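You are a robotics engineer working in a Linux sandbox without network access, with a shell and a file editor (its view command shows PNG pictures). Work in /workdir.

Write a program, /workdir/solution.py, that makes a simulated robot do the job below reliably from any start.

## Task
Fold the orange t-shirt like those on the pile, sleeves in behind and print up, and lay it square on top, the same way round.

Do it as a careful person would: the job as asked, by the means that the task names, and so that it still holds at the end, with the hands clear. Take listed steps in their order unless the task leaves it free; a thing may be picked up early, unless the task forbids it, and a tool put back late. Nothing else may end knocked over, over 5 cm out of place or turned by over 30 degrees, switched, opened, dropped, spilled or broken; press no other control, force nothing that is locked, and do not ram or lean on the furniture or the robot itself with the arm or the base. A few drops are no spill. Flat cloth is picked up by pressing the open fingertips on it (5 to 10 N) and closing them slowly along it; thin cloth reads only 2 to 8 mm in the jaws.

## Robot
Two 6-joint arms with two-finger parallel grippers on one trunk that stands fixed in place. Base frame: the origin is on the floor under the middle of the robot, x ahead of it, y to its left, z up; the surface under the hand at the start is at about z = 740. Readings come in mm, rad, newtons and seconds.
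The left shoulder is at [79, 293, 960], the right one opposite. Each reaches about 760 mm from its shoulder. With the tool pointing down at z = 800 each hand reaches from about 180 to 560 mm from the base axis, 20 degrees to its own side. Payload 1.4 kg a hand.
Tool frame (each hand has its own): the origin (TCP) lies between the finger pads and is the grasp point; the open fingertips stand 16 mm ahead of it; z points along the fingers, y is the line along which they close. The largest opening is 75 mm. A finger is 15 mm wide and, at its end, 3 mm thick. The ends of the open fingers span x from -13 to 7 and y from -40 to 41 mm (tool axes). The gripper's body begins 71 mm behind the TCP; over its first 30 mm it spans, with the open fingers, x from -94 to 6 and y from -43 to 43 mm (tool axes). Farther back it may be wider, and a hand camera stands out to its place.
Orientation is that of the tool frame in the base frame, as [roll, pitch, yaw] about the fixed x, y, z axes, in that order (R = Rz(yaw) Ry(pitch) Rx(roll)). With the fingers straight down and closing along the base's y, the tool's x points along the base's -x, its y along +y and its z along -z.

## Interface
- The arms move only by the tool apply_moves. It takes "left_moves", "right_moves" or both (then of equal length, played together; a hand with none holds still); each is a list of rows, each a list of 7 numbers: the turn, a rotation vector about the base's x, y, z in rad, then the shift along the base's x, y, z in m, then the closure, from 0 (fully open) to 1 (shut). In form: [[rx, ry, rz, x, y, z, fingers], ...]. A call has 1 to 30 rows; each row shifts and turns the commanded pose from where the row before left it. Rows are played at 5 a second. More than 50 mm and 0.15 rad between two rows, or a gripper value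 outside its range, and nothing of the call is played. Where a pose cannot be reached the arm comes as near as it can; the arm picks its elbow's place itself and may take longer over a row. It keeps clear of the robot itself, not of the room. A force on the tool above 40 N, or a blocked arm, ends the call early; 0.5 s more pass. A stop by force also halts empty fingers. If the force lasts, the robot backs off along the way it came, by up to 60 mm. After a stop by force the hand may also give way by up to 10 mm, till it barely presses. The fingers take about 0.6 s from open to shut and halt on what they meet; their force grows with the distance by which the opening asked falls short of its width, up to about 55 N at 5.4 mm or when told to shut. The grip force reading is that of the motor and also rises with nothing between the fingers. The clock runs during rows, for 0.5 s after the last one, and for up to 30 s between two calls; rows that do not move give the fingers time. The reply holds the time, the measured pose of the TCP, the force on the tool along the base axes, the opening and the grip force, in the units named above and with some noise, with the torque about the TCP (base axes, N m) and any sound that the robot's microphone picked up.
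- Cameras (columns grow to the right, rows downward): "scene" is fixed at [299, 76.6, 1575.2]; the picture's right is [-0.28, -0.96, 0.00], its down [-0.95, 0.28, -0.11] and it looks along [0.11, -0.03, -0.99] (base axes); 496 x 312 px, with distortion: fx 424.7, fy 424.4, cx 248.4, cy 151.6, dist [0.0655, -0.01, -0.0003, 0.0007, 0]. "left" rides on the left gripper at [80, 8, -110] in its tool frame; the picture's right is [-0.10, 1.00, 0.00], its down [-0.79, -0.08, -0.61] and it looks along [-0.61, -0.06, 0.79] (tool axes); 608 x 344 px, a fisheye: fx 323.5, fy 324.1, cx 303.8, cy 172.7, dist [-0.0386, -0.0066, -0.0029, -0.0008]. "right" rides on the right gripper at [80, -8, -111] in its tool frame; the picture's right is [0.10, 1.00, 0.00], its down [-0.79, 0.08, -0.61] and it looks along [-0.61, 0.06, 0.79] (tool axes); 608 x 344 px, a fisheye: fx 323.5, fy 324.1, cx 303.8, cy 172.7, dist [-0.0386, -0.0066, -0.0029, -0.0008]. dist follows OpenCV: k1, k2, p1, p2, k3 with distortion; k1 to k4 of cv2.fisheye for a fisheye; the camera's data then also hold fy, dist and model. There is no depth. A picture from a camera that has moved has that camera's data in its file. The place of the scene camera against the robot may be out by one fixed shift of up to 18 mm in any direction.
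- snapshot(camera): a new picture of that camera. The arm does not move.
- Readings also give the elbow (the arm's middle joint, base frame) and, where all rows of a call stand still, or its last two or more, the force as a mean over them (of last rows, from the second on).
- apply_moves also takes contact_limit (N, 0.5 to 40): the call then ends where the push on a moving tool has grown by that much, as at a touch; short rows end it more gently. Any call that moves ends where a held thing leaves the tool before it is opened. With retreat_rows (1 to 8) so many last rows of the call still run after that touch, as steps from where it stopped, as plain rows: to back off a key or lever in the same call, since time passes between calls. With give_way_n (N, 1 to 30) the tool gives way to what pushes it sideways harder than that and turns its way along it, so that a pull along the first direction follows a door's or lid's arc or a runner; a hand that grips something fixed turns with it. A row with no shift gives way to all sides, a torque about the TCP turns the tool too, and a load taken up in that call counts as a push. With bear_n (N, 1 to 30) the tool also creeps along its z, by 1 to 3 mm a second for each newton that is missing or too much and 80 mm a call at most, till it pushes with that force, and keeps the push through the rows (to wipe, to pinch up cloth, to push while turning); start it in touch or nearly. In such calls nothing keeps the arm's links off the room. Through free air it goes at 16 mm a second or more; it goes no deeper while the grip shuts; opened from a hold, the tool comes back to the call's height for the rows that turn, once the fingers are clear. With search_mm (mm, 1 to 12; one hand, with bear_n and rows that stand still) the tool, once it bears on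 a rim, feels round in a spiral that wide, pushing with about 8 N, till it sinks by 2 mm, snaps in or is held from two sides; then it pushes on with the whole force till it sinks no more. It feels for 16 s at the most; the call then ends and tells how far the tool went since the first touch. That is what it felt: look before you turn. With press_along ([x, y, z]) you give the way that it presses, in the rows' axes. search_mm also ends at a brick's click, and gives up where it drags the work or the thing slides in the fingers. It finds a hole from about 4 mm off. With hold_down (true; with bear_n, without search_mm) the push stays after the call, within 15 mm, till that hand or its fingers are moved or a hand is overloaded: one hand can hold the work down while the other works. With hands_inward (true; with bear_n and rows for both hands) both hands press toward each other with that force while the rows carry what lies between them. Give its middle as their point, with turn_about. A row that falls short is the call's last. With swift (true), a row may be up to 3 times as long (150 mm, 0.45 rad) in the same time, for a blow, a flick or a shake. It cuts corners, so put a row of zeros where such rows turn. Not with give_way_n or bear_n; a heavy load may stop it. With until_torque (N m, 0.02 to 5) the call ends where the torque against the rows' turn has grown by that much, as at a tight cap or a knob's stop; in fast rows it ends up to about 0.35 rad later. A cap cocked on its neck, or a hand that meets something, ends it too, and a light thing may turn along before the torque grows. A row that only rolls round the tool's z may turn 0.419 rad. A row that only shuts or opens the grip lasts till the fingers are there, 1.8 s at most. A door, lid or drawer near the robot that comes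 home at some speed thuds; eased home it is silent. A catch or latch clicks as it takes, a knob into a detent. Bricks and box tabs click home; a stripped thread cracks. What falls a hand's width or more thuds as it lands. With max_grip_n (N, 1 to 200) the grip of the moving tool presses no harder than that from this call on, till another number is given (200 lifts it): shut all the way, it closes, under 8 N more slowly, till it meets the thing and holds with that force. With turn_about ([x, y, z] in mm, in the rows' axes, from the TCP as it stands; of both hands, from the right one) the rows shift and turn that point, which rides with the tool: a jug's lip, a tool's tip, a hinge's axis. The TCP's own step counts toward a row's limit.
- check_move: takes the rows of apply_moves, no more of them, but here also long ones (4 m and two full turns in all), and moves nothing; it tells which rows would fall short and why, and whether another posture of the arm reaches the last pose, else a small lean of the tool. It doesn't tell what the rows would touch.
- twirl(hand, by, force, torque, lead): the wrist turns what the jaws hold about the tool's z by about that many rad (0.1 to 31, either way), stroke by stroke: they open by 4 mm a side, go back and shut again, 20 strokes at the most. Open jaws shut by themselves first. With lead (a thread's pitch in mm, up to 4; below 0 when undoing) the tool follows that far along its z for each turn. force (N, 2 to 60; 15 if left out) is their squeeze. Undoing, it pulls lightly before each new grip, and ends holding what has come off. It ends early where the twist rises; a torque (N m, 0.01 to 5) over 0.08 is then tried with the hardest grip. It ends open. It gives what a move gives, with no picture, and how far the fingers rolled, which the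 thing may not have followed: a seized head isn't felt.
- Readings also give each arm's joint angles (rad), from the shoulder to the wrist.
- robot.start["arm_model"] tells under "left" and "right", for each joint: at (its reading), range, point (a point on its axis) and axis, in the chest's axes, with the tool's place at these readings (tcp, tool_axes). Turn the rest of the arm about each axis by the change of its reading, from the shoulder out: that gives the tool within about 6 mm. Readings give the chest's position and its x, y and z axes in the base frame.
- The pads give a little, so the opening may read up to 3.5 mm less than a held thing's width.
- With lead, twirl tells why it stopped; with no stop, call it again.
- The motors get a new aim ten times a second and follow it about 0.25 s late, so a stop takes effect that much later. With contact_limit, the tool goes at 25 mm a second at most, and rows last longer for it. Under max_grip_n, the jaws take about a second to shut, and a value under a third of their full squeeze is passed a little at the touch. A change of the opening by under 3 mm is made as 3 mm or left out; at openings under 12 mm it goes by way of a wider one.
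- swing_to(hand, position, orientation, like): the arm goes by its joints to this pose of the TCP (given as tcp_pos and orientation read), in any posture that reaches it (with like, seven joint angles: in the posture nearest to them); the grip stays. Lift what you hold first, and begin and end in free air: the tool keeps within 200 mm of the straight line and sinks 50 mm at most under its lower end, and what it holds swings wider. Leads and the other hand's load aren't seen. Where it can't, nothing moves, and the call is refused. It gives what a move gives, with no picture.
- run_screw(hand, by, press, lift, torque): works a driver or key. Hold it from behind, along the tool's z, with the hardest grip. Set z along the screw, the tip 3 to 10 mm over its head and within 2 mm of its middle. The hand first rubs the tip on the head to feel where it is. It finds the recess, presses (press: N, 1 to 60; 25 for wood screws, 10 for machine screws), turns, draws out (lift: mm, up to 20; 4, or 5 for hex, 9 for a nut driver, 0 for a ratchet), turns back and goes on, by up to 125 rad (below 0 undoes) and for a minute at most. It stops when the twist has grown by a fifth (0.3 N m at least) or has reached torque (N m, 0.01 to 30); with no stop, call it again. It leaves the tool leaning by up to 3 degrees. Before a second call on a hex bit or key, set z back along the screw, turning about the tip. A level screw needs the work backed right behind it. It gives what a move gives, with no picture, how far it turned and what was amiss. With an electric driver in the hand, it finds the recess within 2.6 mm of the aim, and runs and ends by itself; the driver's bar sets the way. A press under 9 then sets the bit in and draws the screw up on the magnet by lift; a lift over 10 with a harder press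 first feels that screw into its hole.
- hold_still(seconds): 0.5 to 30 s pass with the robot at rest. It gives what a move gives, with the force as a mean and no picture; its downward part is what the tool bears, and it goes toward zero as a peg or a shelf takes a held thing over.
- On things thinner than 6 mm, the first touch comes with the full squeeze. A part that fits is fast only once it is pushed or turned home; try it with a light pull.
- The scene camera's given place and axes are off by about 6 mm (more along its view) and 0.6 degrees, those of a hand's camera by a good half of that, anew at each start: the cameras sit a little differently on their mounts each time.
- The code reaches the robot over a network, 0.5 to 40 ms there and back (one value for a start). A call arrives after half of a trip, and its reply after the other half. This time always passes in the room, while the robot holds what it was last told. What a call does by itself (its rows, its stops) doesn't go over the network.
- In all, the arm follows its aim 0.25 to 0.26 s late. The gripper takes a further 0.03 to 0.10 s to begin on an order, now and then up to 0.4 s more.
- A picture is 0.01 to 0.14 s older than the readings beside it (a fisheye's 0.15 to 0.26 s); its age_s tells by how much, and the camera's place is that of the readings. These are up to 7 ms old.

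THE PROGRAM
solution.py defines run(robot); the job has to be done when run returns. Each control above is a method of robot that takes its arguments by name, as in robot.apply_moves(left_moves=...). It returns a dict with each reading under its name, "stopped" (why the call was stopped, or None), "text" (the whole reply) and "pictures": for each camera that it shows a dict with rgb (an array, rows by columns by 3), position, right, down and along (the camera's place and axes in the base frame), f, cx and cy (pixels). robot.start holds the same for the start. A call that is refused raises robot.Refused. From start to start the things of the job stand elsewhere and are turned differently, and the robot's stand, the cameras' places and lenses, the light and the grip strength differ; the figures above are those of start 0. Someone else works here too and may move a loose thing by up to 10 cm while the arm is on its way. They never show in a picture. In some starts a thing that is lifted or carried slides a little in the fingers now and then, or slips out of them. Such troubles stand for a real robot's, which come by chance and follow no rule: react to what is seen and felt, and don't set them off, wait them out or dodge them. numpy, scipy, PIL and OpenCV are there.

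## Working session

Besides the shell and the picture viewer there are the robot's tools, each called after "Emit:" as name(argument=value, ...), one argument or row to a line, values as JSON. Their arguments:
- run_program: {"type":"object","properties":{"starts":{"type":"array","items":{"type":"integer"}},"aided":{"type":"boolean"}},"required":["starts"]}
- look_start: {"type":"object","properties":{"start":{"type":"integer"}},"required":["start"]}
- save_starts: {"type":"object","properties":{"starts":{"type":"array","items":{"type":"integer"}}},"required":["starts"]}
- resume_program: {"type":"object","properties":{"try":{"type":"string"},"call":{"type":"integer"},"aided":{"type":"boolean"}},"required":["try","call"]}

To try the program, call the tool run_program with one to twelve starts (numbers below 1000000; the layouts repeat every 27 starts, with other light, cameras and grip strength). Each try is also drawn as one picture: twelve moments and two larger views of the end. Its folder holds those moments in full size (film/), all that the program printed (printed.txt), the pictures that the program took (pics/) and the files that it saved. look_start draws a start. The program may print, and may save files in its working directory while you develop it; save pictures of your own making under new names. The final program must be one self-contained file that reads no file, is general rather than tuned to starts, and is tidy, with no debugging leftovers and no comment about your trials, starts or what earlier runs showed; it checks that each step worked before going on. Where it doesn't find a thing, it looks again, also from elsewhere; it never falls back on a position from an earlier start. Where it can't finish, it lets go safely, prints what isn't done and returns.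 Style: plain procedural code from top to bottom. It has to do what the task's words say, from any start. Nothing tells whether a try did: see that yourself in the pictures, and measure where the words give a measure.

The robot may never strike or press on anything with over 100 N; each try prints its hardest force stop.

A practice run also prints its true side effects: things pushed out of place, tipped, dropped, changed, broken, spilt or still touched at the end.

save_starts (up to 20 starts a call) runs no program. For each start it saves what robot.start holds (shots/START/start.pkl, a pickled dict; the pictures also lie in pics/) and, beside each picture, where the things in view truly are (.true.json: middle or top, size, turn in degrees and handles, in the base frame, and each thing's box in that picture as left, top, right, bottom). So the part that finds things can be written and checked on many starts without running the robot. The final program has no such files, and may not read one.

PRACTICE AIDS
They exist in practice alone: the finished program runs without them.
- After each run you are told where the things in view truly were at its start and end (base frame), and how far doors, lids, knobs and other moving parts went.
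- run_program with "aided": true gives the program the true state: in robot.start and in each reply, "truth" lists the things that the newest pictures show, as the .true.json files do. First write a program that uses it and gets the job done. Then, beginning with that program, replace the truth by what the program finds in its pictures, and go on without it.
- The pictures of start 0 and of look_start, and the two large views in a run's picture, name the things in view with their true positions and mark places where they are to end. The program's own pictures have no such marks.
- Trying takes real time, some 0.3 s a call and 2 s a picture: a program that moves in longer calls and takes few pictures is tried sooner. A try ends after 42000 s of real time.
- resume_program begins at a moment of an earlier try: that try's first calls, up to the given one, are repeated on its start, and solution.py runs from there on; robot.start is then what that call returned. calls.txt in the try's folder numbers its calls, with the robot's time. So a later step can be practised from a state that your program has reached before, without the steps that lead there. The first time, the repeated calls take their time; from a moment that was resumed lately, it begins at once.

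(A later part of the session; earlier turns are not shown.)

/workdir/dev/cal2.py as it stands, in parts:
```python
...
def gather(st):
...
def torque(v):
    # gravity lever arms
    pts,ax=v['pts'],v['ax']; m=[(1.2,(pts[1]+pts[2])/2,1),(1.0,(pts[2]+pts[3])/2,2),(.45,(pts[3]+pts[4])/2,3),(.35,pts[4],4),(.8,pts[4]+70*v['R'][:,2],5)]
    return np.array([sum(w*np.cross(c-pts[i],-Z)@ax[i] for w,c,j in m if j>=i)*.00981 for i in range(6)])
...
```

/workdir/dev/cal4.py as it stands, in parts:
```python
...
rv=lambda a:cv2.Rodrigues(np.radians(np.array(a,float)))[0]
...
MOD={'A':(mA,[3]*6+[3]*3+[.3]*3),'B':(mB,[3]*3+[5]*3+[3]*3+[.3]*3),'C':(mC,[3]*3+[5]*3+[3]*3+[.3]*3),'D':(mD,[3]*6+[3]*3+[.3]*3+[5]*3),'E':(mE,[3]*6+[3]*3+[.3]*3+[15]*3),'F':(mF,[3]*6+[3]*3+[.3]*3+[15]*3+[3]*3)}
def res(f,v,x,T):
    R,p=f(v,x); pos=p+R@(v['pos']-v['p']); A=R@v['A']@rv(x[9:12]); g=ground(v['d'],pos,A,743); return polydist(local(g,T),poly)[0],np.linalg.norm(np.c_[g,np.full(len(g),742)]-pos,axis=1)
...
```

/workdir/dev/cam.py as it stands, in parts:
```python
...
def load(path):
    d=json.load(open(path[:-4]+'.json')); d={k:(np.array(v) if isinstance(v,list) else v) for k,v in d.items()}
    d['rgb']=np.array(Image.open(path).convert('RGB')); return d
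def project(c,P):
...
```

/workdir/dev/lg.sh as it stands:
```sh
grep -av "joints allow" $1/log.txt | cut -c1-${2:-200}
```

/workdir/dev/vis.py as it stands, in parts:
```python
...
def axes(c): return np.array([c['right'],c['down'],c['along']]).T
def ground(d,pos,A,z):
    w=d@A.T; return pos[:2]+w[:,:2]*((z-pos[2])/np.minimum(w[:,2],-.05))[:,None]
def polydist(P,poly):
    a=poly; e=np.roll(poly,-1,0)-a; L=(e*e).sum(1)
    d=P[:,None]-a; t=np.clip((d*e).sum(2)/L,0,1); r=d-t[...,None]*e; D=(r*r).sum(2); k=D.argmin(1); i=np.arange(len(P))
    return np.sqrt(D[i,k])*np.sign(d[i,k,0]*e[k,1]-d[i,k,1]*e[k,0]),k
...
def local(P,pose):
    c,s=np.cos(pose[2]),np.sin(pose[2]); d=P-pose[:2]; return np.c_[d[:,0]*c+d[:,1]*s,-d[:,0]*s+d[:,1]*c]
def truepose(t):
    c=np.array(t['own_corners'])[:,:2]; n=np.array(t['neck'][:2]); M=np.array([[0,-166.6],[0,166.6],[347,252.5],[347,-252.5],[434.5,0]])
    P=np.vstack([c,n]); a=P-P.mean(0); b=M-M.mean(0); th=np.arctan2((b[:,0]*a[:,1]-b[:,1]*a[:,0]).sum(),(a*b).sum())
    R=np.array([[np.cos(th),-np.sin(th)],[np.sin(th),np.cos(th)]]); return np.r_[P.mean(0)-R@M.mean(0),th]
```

```bash
cd /workdir/dev; cat > cal5.py <<'EOF'
from cal4 import *
allv={}
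f,pri=MOD['E']
for st in (0,1,3,4,5,6,8,9,11,13):
    T,out=gather(st)
    for s,L in out.items():
        x=np.zeros(len(pri))
        for fs,gate in ((10,60),(3,30),(1,15)):
            LL=[]
            for v in L:
                r,dist=res(f,v,x,T); k=(abs(r)<gate*np.maximum(dist/300,.6))&(dist<520); LL.append(dict(v,d=v['d'][k],w=250/np.maximum(dist[k],200)))
            rr=least_squares(lambda x:np.r_[np.concatenate([res(f,v,x,T)[0]*v['w'] for v in LL]),2*x/pri],x,loss='soft_l1',f_scale=fs,max_nfev=10); x=rr.x
        O=[]
        for v in LL:
            if len(v['d'])<10: continue
            R,p=f(v,x); pos=p+R@(v['pos']-v['p']); A=R@v['A']@rv(x[9:12])
            def g(y): return polydist(local(ground(v['d'],pos+y[:3],rv(y[3:6])@A,743),T),poly)
            r0,k=g(np.zeros(6)); J=np.array([(g(e*.01)[0]-r0)/.01 for e in np.eye(6)]).T
            O.append(dict(name=v['name'],r0=r0,J=J,seg=k,w=v['w'],pos=pos,A=A,v={k:v[k] for k in('pos','A','p','R','pts','ax')},tq=torque(v)))
        allv[st,s]=(x,O); print(st,s,x)
pickle.dump(allv,open('../tmp/lin.pkl','wb'))
EOF
time OMP_NUM_THREADS=1 python3 cal5.py
```

```text
0 left [-0.8 -0.2  0.8  1.2  1.8 -0.2  9.5  5.6 -8.4 -0.7 -0.2 -0.2 12.4 -1.7 -1.6]
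0 right [ 0.7  0.  -0.2  1.2 -1.9  2.2  1.3  1.4 -0.  -0.9  0.1  0.   5.4  1.6 -6.1]
1 left [-0.4 -0.1  0.8  1.   0.2 -0.2  3.6  2.8 -3.4 -0.7  0.  -0.  11.4  0.3  0. ]
1 right [ 0.6  0.3  1.4 -1.9 -0.4  2.   3.7  0.5 -1.  -0.6  0.5  0.2  5.6 -3.6  6.5]
3 left [ -0.1   0.2   0.4   3.5  -0.   -1.2   5.    0.1 -11.7  -0.4   0.   -0.   18.3  -0.7  -3.6]
3 right [ 0.8  0.1  1.2 -0.5 -1.6  1.5  8.4  0.3 -1.6 -1.  -0.1 -0.1  9.2  0.8  3. ]
4 left [-0.2  0.8  0.4 -1.5 -1.6  1.9  2.3 -1.4 -1.3 -0.5 -0.1 -0.   2.4  4.   6. ]
4 right [ 0.   0.8  0.9  2.6  1.6  5.3  1.6  2.   4.7 -0.5 -0.1 -0.1 20.4 -8.   4.7]
5 left [-0.6  0.1  0.5 -0.3  0.7  0.4  8.2  2.7 -2.  -0.8 -0.2 -0.2  6.4  0.3  3.7]
5 right [ 0.1  0.3  0.5 -1.4  0.9 -4.5  6.5 -0.6 -2.1 -0.4 -0.3 -0.2  0.7  0.7  3.3]
6 left [ 0.8  0.2  0.8  1.  -2.9 -2.3  5.2 -1.  -6.9 -0.7 -0.1 -0.  13.   3.9  2. ]
6 right [  0.6  -0.    0.4  -4.3  -0.9  -0.7   6.9  -4.4  -6.1  -0.    0.1   0.1 -11.2   3.3   2.9]
8 left [-0.8  0.4  0.1  6.6  1.5 -2.1  7.8 -0.7 -8.9 -0.5  0.1  0.1 31.2  1.2 -8.3]
8 right [ 0.4  0.1  0.9 -0.9  0.6  5.3  1.8  0.9  0.  -0.8  0.1  0.1  5.3 -7.   2.3]
9 left [ 0.2  0.2  0.8 -2.  -0.1  6.   4.   1.1 -1.3 -0.4  0.3  0.1 -1.2 -6.   1.4]
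9 right [-0.2  0.1  1.2  4.9  0.5 -3.1  1.  -0.1 -3.3 -0.4  0.4  0.1 30.3  3.9 -4.3]
11 left [-0.6 -0.1  0.1 -1.   1.3 -0.3  8.9  0.6 -8.9 -1.  -0.3 -0.2  1.3 -0.9 -2.8]
11 right [ 0.5  0.3  1.5  3.2 -0.8 -2.3  1.9  4.1 -1.9 -0.4 -0.2 -0.4 25.6  3.2  3.6]
13 left [-0.3 -0.   1.4  2.4 -0.3  0.7 -2.4  0.  -4.3 -0.8  0.3  0.2 21.2  0.2 -0.1]
13 right [-0.   0.2 -0.   2.7  1.2 -1.5  6.6 -2.5 -3.4 -1.1  0.1  0.1 13.5 -3.6 -4.3]
real	0m27.310s
user	0m26.707s
sys	0m0.632s
```

```bash
cd /workdir/dev; cat > cal6.py <<'EOF'
from cal4 import *
import scipy.linalg as sl
allv=pickle.load(open('../tmp/lin.pkl','rb'))
def design(o):
    v=o['v']; M=np.zeros((6,15)); d=np.pi/180
    for i in range(6): M[:3,i]=np.cross(v['ax'][i],o['pos']-v['pts'][i])*d; M[3:,i]=v['ax'][i]
    M[:3,6:9]=v['R']; M[3:,9:12]=o['A']; M[:3,12:15]=np.eye(3)
    return M
def run(gl,pri,verbose=False,extra=None):
    keys=list(allv); n=len(pri); ng=len(gl(allv[keys[0]][1][0],design(allv[keys[0]][1][0]))[0])
    rows=[]
    for j,k in enumerate(keys):
        x0,O=allv[k]
        for o in O:
            M=design(o); A=o['J']@M; 
            rows.append((j,np.c_[A,extra(o,M)] if extra else A,gl(o,M),o['r0']-A@x0,o['w'],o['name']))
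    N=len(keys)*n+ng; x=np.zeros(N); W=[np.ones(len(r[3])) for r in rows]
    for it in range(8):
        H=np.diag(np.r_[np.tile(1/np.array(pri,float)**2,len(keys))*9,[1e-3]*ng]); b=np.zeros(N)
        for (j,A,G,r,w,_),u in zip(rows,W):
            B=np.c_[A,G]*(w*u)[:,None]; ix=np.r_[j*n:(j+1)*n,N-ng:N]; H[np.ix_(ix,ix)]+=B.T@B; b[ix]-=B.T@(r*w*u)
        x=np.linalg.solve(H,b); E=[(r+A@x[j*n:(j+1)*n]+G@x[N-ng:])*w for j,A,G,r,w,_ in rows]
        W=[1/np.sqrt(1+(e/1.)**2) for e in E]
    e=np.concatenate(E); print('median %.2f p90 %.2f'%(np.median(abs(e)),np.percentile(abs(e),90)),'glob',np.round(x[N-ng:],2).tolist())
    if verbose:
        for j,k in enumerate(keys): print(k,x[j*n:(j+1)*n],np.array([np.median(abs(e)) for e,r in zip(E,rows) if r[0]==j]))
    return x[:N-ng].reshape(-1,n)
pri=[.5,.5,.5,3,2,3]+[3]*3+[.3]*3+[15,6,6]
one=lambda o:np.ones((len(o['r0']),1))
seg=lambda o:np.eye(8)[np.array([7,6,5,4,3,2,1,0,1,2,3,4,5,6,7,0])[o['seg']]*0+np.array([1,2,3,4,5,6,7,7,7,6,5,4,3,2,1,0])[o['seg']]]
flex=lambda o,M:o['J']@M[:,1:5]*o['tq'][1:5]
if __name__=='__main__':
  run(lambda o,M:one(o)*0,pri)
  run(lambda o,M:one(o),pri)
  run(lambda o,M:seg(o),pri)
  run(lambda o,M:flex(o,M),pri)
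  run(lambda o,M:np.c_[seg(o),flex(o,M)],pri)
  run(lambda o,M:np.c_[seg(o),flex(o,M),o['J']@M[:,6:15]],pri,True)
EOF
time OMP_NUM_THREADS=1 python3 cal6.py
```

```text
median 0.54 p90 3.14 glob [0.0]
median 0.55 p90 3.10 glob [-0.23]
median 0.50 p90 2.24 glob [-3.86, -0.52, 0.81, -4.53, -2.42, 0.11, 2.08, 2.03]
median 0.53 p90 2.68 glob [0.03, 0.18, 0.39, -0.89]
median 0.46 p90 1.87 glob [-2.79, 0.1, 0.83, -3.36, -1.18, 1.85, 3.97, 3.92, 0.03, 0.15, 0.59, -0.49]
median 0.46 p90 1.85 glob [-1.89, 0.14, 1.76, -2.89, -1.9, 0.96, 3.26, 2.98, 0.02, 0.18, 0.6, -0.46, 3.13, -0.85, 0.61, -0.58, 0.38, -0.38, 8.69, -0.15, 5.31]
(0, 'left') [-0.8 -0.6  0.4  0.5  1.6  0.4  4.6  5.  -2.8 -0.  -0.2 -0.3  0.1 -0.5  1.3] [0.4 0.6 0.5 0.2 0.5 1.1 0.2 0.2 0.9 0.3]
(0, 'right') [ 0.7 -0.6 -0.2  0.4 -1.8  2.8 -3.   1.1  4.1 -0.2  0.  -0.  -4.7  0.6 -5. ] [0.6 0.6 0.4 0.1 0.4 0.6 0.3 0.5 0.6 0.7 0.7]
(1, 'left') [-0.4 -0.5  0.3  0.6  0.2  0.3 -0.1  2.8 -0.2 -0.1 -0.1 -0.2  0.1  1.2 -0.7] [0.2 0.4 0.5 0.3 0.8 0.8 0.3 0.4 1.  0.4]
(1, 'right') [ 0.6 -0.3  0.6 -2.  -0.4  2.4 -0.4 -0.4  1.6 -0.   0.5  0.4 -6.3 -3.5  3.1] [0.2 0.3 0.4 0.4 0.7 0.7 0.3 0.3 2.1 0.4 0.5 1.3]
(3, 'left') [-0.2 -0.3  0.2  2.7 -0.2 -0.7  1.3 -1.2 -4.5  0.   0.1 -0.   7.7  1.   0.7] [0.4 1.5 0.9 0.2 0.7 0.7 0.1 0.3 1.4 0.3]
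(3, 'right') [ 1.  -0.2  0.5 -0.9 -1.7  2.2  1.7 -0.5 -0.2 -0.  -0.1  0.  -3.6 -0.6  2.2] [0.3 0.2 0.4 0.3 0.6 0.7 0.1 0.3 3.2 0.3 0.3 0.4 1.2]
(4, 'left') [-0.1 -0.1  0.2 -1.9 -1.7  2.3 -1.8 -1.8  2.  -0.  -0.1 -0.  -8.6  5.2  2.1] [0.7 0.4 0.6 0.5 0.6 0.7 0.6 0.5 0.6 0.4]
(4, 'right') [ 0.   0.2  0.3  2.5  1.4  5.9 -0.9  0.3  4.1 -0.1  0.   0.1 10.  -7.1 -2. ] [0.5 0.5 0.4 0.2 1.2 1.  0.5 0.3 1.2 0.2 0.2]
(5, 'left') [-0.6 -0.5  0.2 -0.8  0.7  0.8  3.4  2.4  1.3 -0.1 -0.3 -0.3 -5.3  1.   3.1] [0.3 0.3 0.3 0.4 0.8 0.9 0.2 0.3 1.4 0.2]
(5, 'right') [ 0.3 -0.6  0.5 -1.9  0.8 -3.7  2.3 -1.9  0.6  0.1 -0.1 -0.1 -9.  -0.1 -0.3] [0.8 0.2 0.6 0.4 0.4 1.3 0.2 0.5 1.  0.6 0.3 2.5 1. ]
(6, 'left') [ 0.6 -0.2  0.6  0.1 -3.  -2.  -0.8 -2.4 -4.2  0.2 -0.  -0.   1.5  6.9  2.9] [0.6 0.4 1.3 0.1 0.4 0.9 0.2 0.5 1.1 0.4]
(6, 'right') [  0.6  -0.4   0.1  -4.8  -0.9  -0.    2.5  -4.5   0.6   0.5   0.    0.2 -22.3   2.7   5.4] [0.2 0.2 0.4 0.2 1.1 1.1 0.5 0.3 1.1 0.3 1.3]
(8, 'left') [-0.8  0.1 -0.2  5.8  1.2 -1.6  2.8 -2.4 -3.2  0.2  0.2  0.1 20.1  2.9 -4.7] [1.  0.7 0.4 0.3 0.6 0.9 0.2 0.3 0.5 0.5]
(8, 'right') [ 0.5 -0.4  0.4 -1.2  0.5  6.  -1.7  0.3  1.4 -0.2  0.1  0.2 -5.  -7.1 -0.5] [0.2 0.3 0.5 0.4 1.1 0.8 0.2 0.2 1.4 0.3 0.4]
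(9, 'left') [ -0.2  -0.6   0.4  -2.3  -0.    6.1  -0.7   1.2   3.4   0.2   0.1   0.1 -10.8  -4.5   0.4] [0.2 0.5 0.6 0.3 0.5 0.7 0.1 0.3 1.8 0.3]
(9, 'right') [-0.1 -0.3  1.   4.1  0.7 -2.7 -2.9  0.7  0.8  0.2  0.2  0.1 19.8  1.9 -3.3] [0.3 0.1 0.8 0.2 1.  1.4 0.3 0.3 1.5 0.3 1.3 1.1]
(11, 'left') [-0.7 -0.4  0.2 -2.   1.1  0.   2.3 -1.2 -2.8 -0.2 -0.2 -0.1 -9.7  0.9  2.3] [0.7 0.6 0.4 0.4 1.  0.7 0.4 0.4 0.3 0.4]
(11, 'right') [ 0.6 -0.1  0.7  3.2 -1.1 -1.9 -2.   2.1 -0.3  0.1 -0.  -0.1 14.1  3.3 -1.4] [0.5 0.7 0.9 0.1 1.6 2.1 0.4 0.5 0.3 0.5]
(13, 'left') [-0.3 -0.3  0.4  2.3 -0.2  1.4 -7.   1.2 -1.7 -0.3  0.  -0.   8.8  0.8 -3.3] [0.4 0.8 1.  0.4 1.5 1.9 0.5 0.5 0.3 0.7]
(13, 'right') [ 0.1 -0.3 -0.   1.9  1.2 -0.7  0.5 -0.8  0.  -0.2 -0.1 -0.1  3.3 -5.1 -2.4] [0.5 0.6 0.9 0.3 1.3 1.2 0.2 0.3 1.  1.  1.1 0.4 1. ]
real	0m1.345s
user	0m1.270s
sys	0m0.068s
```

```bash
cd /workdir/dev; cat > tab.py <<'EOF'
from vis import *; import json,glob,pickle
np.set_printoptions(precision=0,suppress=True,linewidth=220)
for st in range(14):
    P=None
    for f in sorted(glob.glob(f'../shots/{st}/pics/000_*.true.json')):
        for t in json.load(open(f))['things']:
            if t['name']=='orange t-shirt': S=t
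            elif t['centre'][2]>760: P=t
    T=truepose(S); u=np.array([np.cos(T[2]),np.sin(T[2])]); v=np.array([-u[1],u[0]])
    g=lambda a,b:T[:2]+a*u+b*v
    print(st,'hem',T[:2],'yaw %.0f'%np.degrees(T[2]),'L',g(32,167),g(300,233),'R',g(32,-167),g(300,-233),'cross %.0f %.0f'%(np.linalg.norm(g(32,167)-[60,-300]),np.linalg.norm(g(32,-167)-[60,300])),'own %.0f %.0f'%(np.linalg.norm(g(322,246)-[60,300]),np.linalg.norm(g(322,-246)-[60,-300])),'pile',P and (P['centre'][:2],P['yaw']+90))
EOF
python3 tab.py; ls ../runs/006_start7 ../runs/006_start7/pics | head -80; sh lg.sh ../runs/006_start7 220
```

```text
0 hem [298. -22.] yaw 5 L [315. 147.] [576. 237.] R [ 345. -186.] [ 618. -227.] cross 515 563 own 539 584 pile None
1 hem [224. -18.] yaw 1 L [254. 149.] [521. 219.] R [ 259. -185.] [ 527. -247.] cross 489 524 own 487 491 pile ([452.0, -388.0], 7.0)
2 hem [281.  22.] yaw 12 L [279. 192.] [528. 310.] R [ 346. -135.] [ 621. -146.] cross 538 521 own 488 603 pile ([488.0, -418.0], -6.0)
3 hem [245. -10.] yaw -8 L [300. 151.] [574. 180.] R [ 254. -180.] [ 511. -282.] cross 511 518 own 549 471 pile ([448.0, -455.0], -12.0)
4 hem [208.  71.] yaw -2 L [246. 236.] [516. 294.] R [235. -97.] [ 501. -172.] cross 568 434 own 478 476 pile ([333.0, -307.0], -24.0)
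5 hem [297. -63.] yaw 3 L [321. 106.] [585. 184.] R [ 337. -228.] [ 607. -281.] cross 482 596 own 556 570 pile None
6 hem [244.   9.] yaw 8 L [251. 179.] [507. 283.] R [ 300. -152.] [ 575. -178.] cross 516 511 own 467 550 pile ([395.0, -462.0], 32.0)
7 hem [294.  46.] yaw -7 L [345. 208.] [618. 243.] R [ 307. -124.] [ 566. -220.] cross 582 491 own 584 530 pile ([420.0, -399.0], -11.0)
8 hem [220.  81.] yaw -9 L [278. 241.] [553. 264.] R [225. -89.] [ 480. -196.] cross 583 423 own 517 448 pile ([354.0, -437.0], 21.0)
9 hem [264. -63.] yaw 16 L [247. 106.] [485. 245.] R [ 342. -214.] [ 617. -202.] cross 447 586 own 444 589 pile ([433.0, -415.0], 17.0)
10 hem [290. -54.] yaw 16 L [274. 115.] [514. 253.] R [ 367. -205.] [ 643. -194.] cross 467 592 own 472 616 pile ([450.0, -448.0], -8.0)
11 hem [224. 169.] yaw -10 L [284. 328.] [559. 348.] R [228.  -1.] [ 481. -111.] cross 666 345 own 526 473 pile ([461.0, -357.0], -14.0)
12 hem [269.  89.] yaw -12 L [334. 246.] [610. 256.] R [266. -81.] [ 515. -200.] cross 611 433 own 575 481 pile ([501.0, -375.0], -6.0)
13 hem [ 212. -182.] yaw 13 L [205. -12.] [451. 114.] R [ 282. -337.] [ 558. -340.] cross 323 674 own 443 524 pile ([382.0, -509.0], 8.0)
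../runs/006_start7:
calls.txt
film
film.png
log.txt
pics
printed.txt
solution.py

../runs/006_start7/pics:
000_left.json
000_left.png
000_right.json
000_right.png
000_scene.json
000_scene.png
006_left.json
006_left.png
007_right.json
007_right.png
009_left.json
009_left.png
010_right.json
010_right.png
013_scene.json
013_scene.png
015_left.json
015_left.png
016_right.json
016_right.png
017_scene.json
017_scene.png
019_left.json
019_left.png
020_right.json
020_right.png
023_left.json
023_left.png
024_right.json
024_right.png
026_scene.json
026_scene.png
027_scene.json
027_scene.png
032_right.json
032_right.png
033_left.json
033_left.png
036_right.json
036_right.png
037_left.json
037_left.png
040_left.json
040_left.png
041_right.json
041_right.png
042_scene.json
042_scene.png
044_left.json
044_left.png
045_right.json
045_right.png
048_left.json
048_left.png
049_right.json
049_right.png
051_scene.json
051_scene.png
053_right.json
053_right.png
7 {'w': 45, 'd': 22, 'fix': 1, 'mode': 'x', 'tilt': 0}
[294.   45.5 741. ] -6.536633648797067 [235.  -34.1 741. ]
over: call 1 t=1.9 real=3 | l p=[ 310.4 -122.7  833.6] e=[3.6 1.4 2.6] re=0.6 Fz=-1.3 op=45.0 | r p=[ 583.5 -230.9  835.8] e=[-2.4  5.1  4.8] re=0.5 Fz=-0.8 op=45.0
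   !! left hand out of reach, approached as far as the arm can: row 2 (row 2: joint 4 at its end (1 is at the shoulder); short by 10.0 mm and 0.035 rad)
   !! left hand out of reach, approached as far as the arm can: row 1 (row 1: joint 4 at its end (1 is at the shoulder); short by 11.0 mm and 0.017 rad)
hover: call 3 t=4.0 real=5 | l p=[ 305.3 -123.4  763.6] e=[-1.4  0.6 12.6] re=1.3 Fz=-0.2 op=45.0 | r p=[ 592.7 -236.4  758.3] e=[ 6.9 -0.3  7.3] re=1.5 Fz=1.9 op=45.0
bear: call 4 t=5.8 real=23 | l p=[ 302.8 -121.   745. ] e=[ -2.5   2.4 -18.6] re=0.8 Fz=2.1 op=45.0 | r p=[ 593.8 -237.1  744.4] e=[  1.1  -0.7 -13.9] re=0.1 Fz=2.4 op=45.0
shut: call 7 t=7.6 real=61 | l p=[ 303.7 -111.9  743.9] e=[ -1.5 -11.8  -1.2] re=1.9 Fz=4.3 op=3.0 | r p=[ 600.1 -222.9  743.8] e=[ 3.8 -6.7 -0.6] re=1.1 Fz=4.6 op=2.2
lift: call 10 t=8.4 real=80 | l p=[ 302.7 -109.7  745. ] e=[ -1.    2.2 -12.8] re=0.4 Fz=0.8 op=3.0 | r p=[ 596.4 -221.2  745.6] e=[ -3.7   1.7 -12.2] re=0.7 Fz=0.1 op=2.2
   !! left hand out of reach, approached as far as the arm can: row 2 (row 2: joint 4 at its end (1 is at the shoulder); short by 4.0 mm and 0.0 rad)
pull: call 11 t=9.4 real=98 | l p=[ 291.8 -135.1  749. ] e=[24.8 45.5 -4. ] re=3.9 Fz=-0.5 op=3.0 | r p=[ 580.8 -232.3  745.3] e=[23.8 27.8 -7.7] re=3.8 Fz=-0.5 op=2.2
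top: call 13 t=12.0 real=136 | l p=[ 258.9 -129.9  780.5] e=[ -8.1   2.2 -11.9] re=1.8 Fz=-1.8 op=3.0 | r p=[ 545.7 -138.9  840. ] e=[-11.3  -6.8 -12. ] re=3.0 Fz=-0.7 op=2.2
   !! right hand out of reach, approached as far as the arm can: row 8 (row 8: the arm would meet the other arm; short by 14.0 mm and 0.017 rad)
down: call 17 t=14.2 real=172 | l p=[267.6 -86.2 771.3] e=[ 0.6 -2.6 12.3] re=0.3 Fz=-0.2 op=3.0 | r p=[561.2 -19.1 813.7] e=[  4.2 -15.   54.7] re=1.0 Fz=0.3 op=2.2
open: call 20 t=15.3 real=190 | l p=[266.4 -77.7 771.3] e=[-1.1  0.5 -0. ] re=0.3 Fz=-0.9 op=35.5 | r p=[561.   -9.6 812.5] e=[-0.1  1.5 -1.2] re=0.4 Fz=-0.2 op=34.6
   !! left hand out of reach, approached as far as the arm can: row 1 (row 1: the arm would meet the other arm; short by 12.0 mm and 0.0 rad)
off: call 21 t=16.2 real=192 | l p=[267.7 -76.9 776.3] e=[  1.3 -19.2 -40. ] re=0.4 Fz=-1.5 op=35.5 | r p=[560.8  -2.3 826.8] e=[ -0.2 -12.7 -30.7] re=0.1 Fz=-0.9 op=34.6
   !! left hand out of reach, approached as far as the arm can: row 1 (row 1: the arm would meet the other arm; short by 40.0 mm and 0.0 rad)
{'name': 'orange t-shirt', 'centre': [476.0, -4.0, 745.0], 'corners': [[259.0, 135.0, 751.0], [246.0, -116.0, 742.0], [683.0, -115.0, 742.0], [613.0, 201.0, 742.0]], 'top_z': 765.0, 'own_corners': [[240.0, -55.0, 753.0],
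[247.1 -31.1 741. ] -4.109894517439307
   !! right hand out of reach, approached as far as the arm can: row 1 (row 1: the arm would meet the other arm; short by 9.0 mm and 0.017 rad)
over: call 27 t=18.2 real=199 | l p=[297.9 -51.1 783. ] e=[-288.  -242.8  -48. ] re=25.0 Fz=-1.0 op=72.5 | r p=[543.    5.2 829.5] e=[ 252.1 -128.    -1.5] re=33.2 Fz=-0.6 op=72.6
   !! left hand out of reach, approached as far as the arm can: row 1 (row 1: the arm would meet the other arm; short by 25.0 mm and 0.035 rad)
   !! right hand out of reach, approached as far as the arm can: row 1 (row 1: the arm would meet the other arm; short by 20.0 mm and 0.052 rad)
   !! stops so far: 1
   !! stopped in row 1 (left hand): the arm was blocked (arm near the other arm); the commanded pose is now the measured one
   !! left hand out of reach, approached as far as the arm can: row 1 (row 1: the arm would meet the other arm; short by 26.0 mm and 0.035 rad)
   !! right hand out of reach, approached as far as the arm can: row 1 (row 1: the arm would meet the other arm; short by 20.0 mm and 0.052 rad)
   !! stops so far: 2
   !! stopped in row 2 (left hand): the arm was blocked (arm near the other arm); the commanded pose is now the measured one
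hover: call 29 t=19.6 real=201 | l p=[297.6 -50.2 781.6] e=[-288.3 -241.9   30.6] re=21.6 Fz=0.1 op=44.5 | r p=[543.    4.3 828.7] e=[ 252.  -128.9   77.7] re=35.8 Fz=0.4 op=44.5
   !! stops so far: 2
bear: call 30 t=21.3 real=203 | l p=[299.6 -53.2 771.2] e=[  2.1  -3.  -10.4] re=0.9 Fz=2.2 op=44.5 | r p=[544.4   5.2 818.3] e=[  1.4   1.  -10.4] re=0.6 Fz=1.8 op=44.5
   !! stops so far: 2
shut: call 33 t=23.1 real=214 | l p=[296.6 -71.3 764.2] e=[-1.5  2.9 -7. ] re=0.3 Fz=0.1 op=0.0 | r p=[541.  -19.2 801.1] e=[ -1.9  -3.4 -17.2] re=1.4 Fz=-1.2 op=0.0
   !! stops so far: 2
lift: call 36 t=23.9 real=217 | l p=[294.6 -69.3 770.4] e=[-2.   2.  -7.8] re=1.0 Fz=-1.6 op=0.0 | r p=[537.7 -20.1 808.5] e=[-3.3 -0.9 -6.7] re=0.5 Fz=-2.4 op=0.0
   !! left hand out of reach, approached as far as the arm can: row 1 (row 1: the arm would meet the other arm; short by 24.0 mm and 0.035 rad)
   !! right hand out of reach, approached as far as the arm can: row 1 (row 1: the arm would meet the other arm; short by 11.0 mm and 0.017 rad)
   !! stops so far: 2
top: call 37 t=24.6 real=219 | l p=[296.7 -68.3 770.8] e=[-278.5 -111.9  -81.2] re=36.2 Fz=-0.6 op=0.0 | r p=[530.8 -17.3 810. ] e=[244.8 -81.7  17.6] re=33.8 Fz=-2.0 op=0.0
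   !! left hand out of reach, approached as far as the arm can: row 1 (row 1: the arm would meet the other arm; short by 20.0 mm and 0.052 rad)
   !! right hand out of reach, approached as far as the arm can: row 1 (row 1: the arm would meet the other arm; short by 13.0 mm and 0.035 rad)
   !! stops so far: 3
   !! stopped in row 1 (left hand): the arm was blocked (forearm on the other arm); the commanded pose is now the measured one
down: call 41 t=25.3 real=223 | l p=[296.4 -68.6 770.6] e=[-269.6   15.5   11.6] re=51.1 Fz=0.2 op=0.0 | r p=[531.1 -18.1 809.2] e=[248.6 -34.2  50.2] re=33.8 Fz=0.6 op=0.0
   !! stops so far: 3
open: call 44 t=26.4 real=227 | l p=[294.6 -73.1 769.4] e=[-1.3  3.5 -1.2] re=0.4 Fz=-0.2 op=35.2 | r p=[530.6 -27.2 806.3] e=[ 0.1 -1.  -2.9] re=0.6 Fz=-0.7 op=35.2
   !! left hand out of reach, approached as far as the arm can: row 2 (row 2: the arm would meet the other arm; short by 9.0 mm and 0.0 rad)
   !! stops so far: 3
off: call 45 t=27.3 real=229 | l p=[294.5 -83.1 790.6] e=[  1.4   9.9 -23.8] re=0.3 Fz=-1.3 op=35.2 | r p=[530.7 -36.4 834. ] e=[  1.5  10.7 -17.3] re=0.8 Fz=0.4 op=35.2
   !! left hand out of reach, approached as far as the arm can: row 1 (row 1: the arm would meet the other arm; short by 24.0 mm and 0.0 rad)
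   !! stops so far: 3
{'name': 'orange t-shirt', 'centre': [476.0, -4.0, 745.0], 'corners': [[259.0, 135.0, 751.0], [246.0, -116.0, 742.0], [683.0, -115.0, 742.0], [613.0, 201.0, 742.0]], 'top_z': 765.0, 'own_corners': [[240.0, -55.0, 753.0],
   !! right hand out of reach, approached as far as the arm can: row 4 (row 4: the arm would meet the other arm; short by 22.0 mm and 0.035 rad)
   !! stops so far: 3
```

View /workdir/runs/006_start7/film.png

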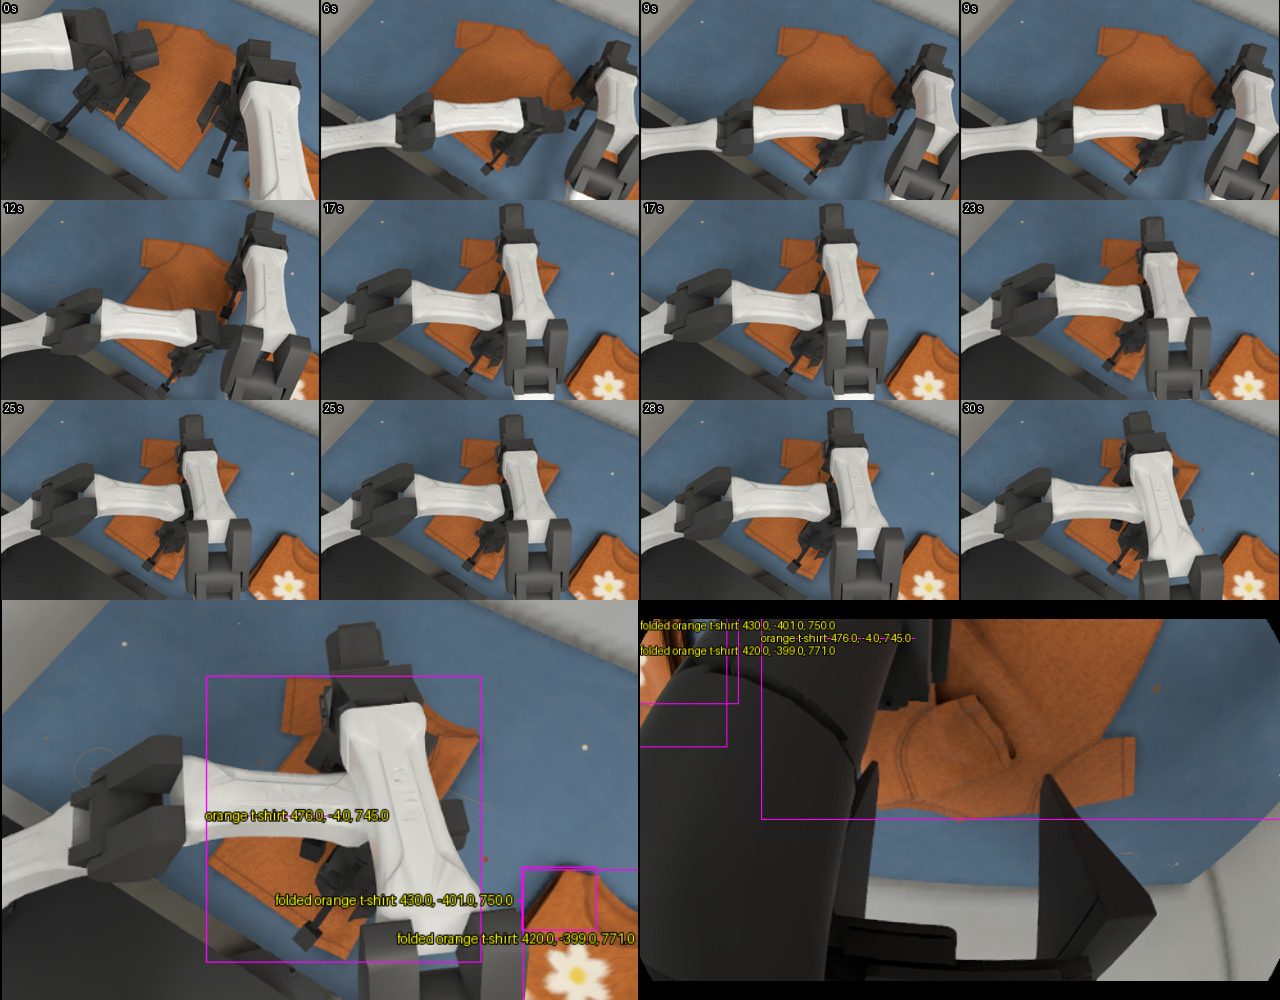

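```bash
cd /workdir/dev; cat > tips.py <<'EOF'
from cal6 import *
from cam import project
from PIL import Image
X=run(lambda o,M:np.c_[seg(o),flex(o,M)],pri); keys=list(allv)
tiles=[]
for (st,s),x in zip(keys,X):
    s0=pickle.load(open(f'../shots/{st}/start.pkl','rb')); c=s0['pictures'][s]
    c={k:(np.array(v) if isinstance(v,list) else v) for k,v in c.items()}
    R=Rot.from_euler('xyz',s0[s+'_orientation']).as_matrix(); mp=np.array([80.4,7.9,-110.2] if s=='left' else [80.4,-7.8,-111.5]); p=c['position']-R@mp
    P=np.array([p+R@[-3,y,16] for y in(-38.5,38.5)]); uv=project(c,P)
    c2=dict(c,position=c['position']+R@x[6:9]); A=axes(c)@rv(x[9:12]); c2['right'],c2['down'],c2['along']=A.T; uv2=project(c2,P)
    im=c['rgb']; mx=im.max(2).astype(float); mn=im.min(2); obs=[]
    for k in range(2):
        u,v=uv[k].astype(int); t=cv2.resize(im[v-25:v+25,u-25:u+25],None,fx=3,fy=3,interpolation=cv2.INTER_CUBIC)
        cv2.circle(t,tuple((3*(uv[k]-[u-25,v-25])).astype(int).tolist()),2,(255,255,255)); cv2.circle(t,tuple((3*(uv2[k]-[u-25,v-25])).astype(int).tolist()),2,(0,255,0)); tiles.append(t)
    print(st,s,uv.ravel(),x[6:12])
Image.fromarray(np.vstack([np.hstack(tiles[i:i+8]) for i in range(0,40,8)])).save('../tmp/m.png')
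EOF
OMP_NUM_THREADS=1 python3 tips.py
```

```text
median 0.46 p90 1.87 glob [-2.79, 0.1, 0.83, -3.36, -1.18, 1.85, 3.97, 3.92, 0.03, 0.15, 0.59, -0.49]
0 left [225.3 156.1 385.3 142.8] [ 6.7  5.6 -3.  -0.4 -0.1 -0.3]
0 right [222.5 141.7 381.5 154.4] [-0.6  1.3  4.1 -0.6  0.1  0. ]
1 left [225.5 156.1 385.6 143.1] [ 2.   3.1 -0.8 -0.5 -0.1 -0.1]
1 right [222.4 141.9 381.3 155.1] [ 2.  -0.   1.  -0.4  0.6  0.5]
3 left [225.4 156.8 385.4 143.7] [ 2.8 -0.8 -4.9 -0.3  0.1 -0. ]
3 right [222.4 142.  381.4 154.7] [ 4.  -0.4 -0.4 -0.4  0.1  0.1]
4 left [225.  155.7 385.1 142.7] [ 0.4 -1.8  1.4 -0.4 -0.1  0. ]
4 right [221.9 141.4 380.9 154.4] [ 1.9  0.7  4.2 -0.6  0.1  0.1]
5 left [225.8 156.4 385.8 143.3] [ 5.6  2.7  1.  -0.5 -0.3 -0.3]
5 right [222.5 141.8 381.5 154.7] [ 4.5 -1.5  0.8 -0.3 -0.1 -0.1]
6 left [225.3 156.5 385.3 143.7] [ 1.4 -2.2 -4.8 -0.2  0.   0. ]
6 right [222.8 141.5 381.8 154.6] [ 5.1 -3.7  0.4 -0.   0.1  0.1]
8 left [225.6 156.4 385.6 143.6] [ 4.8 -2.5 -4.3 -0.2  0.3  0.1]
8 right [222.6 141.9 381.6 155. ] [ 0.5  0.6  1.2 -0.5  0.2  0.2]
9 left [225.2 155.7 385.2 142.8] [ 1.4  1.5  3.1 -0.2  0.1  0.1]
9 right [222.4 141.2 381.4 154.2] [-0.9  1.1  0.4 -0.2  0.3  0.2]
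11 left [225.5 157.  385.5 143.8] [ 4.8 -0.8 -2.9 -0.6 -0.1 -0.1]
11 right [222.3 142.  381.3 154.7] [ 0.7  3.1 -1.  -0.3 -0.  -0.1]
13 left [225.3 156.1 385.3 143.2] [-4.5  0.9 -2.5 -0.7  0.1  0.1]
13 right [222.3 141.6 381.3 154.4] [ 3.2 -0.2  0.  -0.7 -0.1 -0.1]
```

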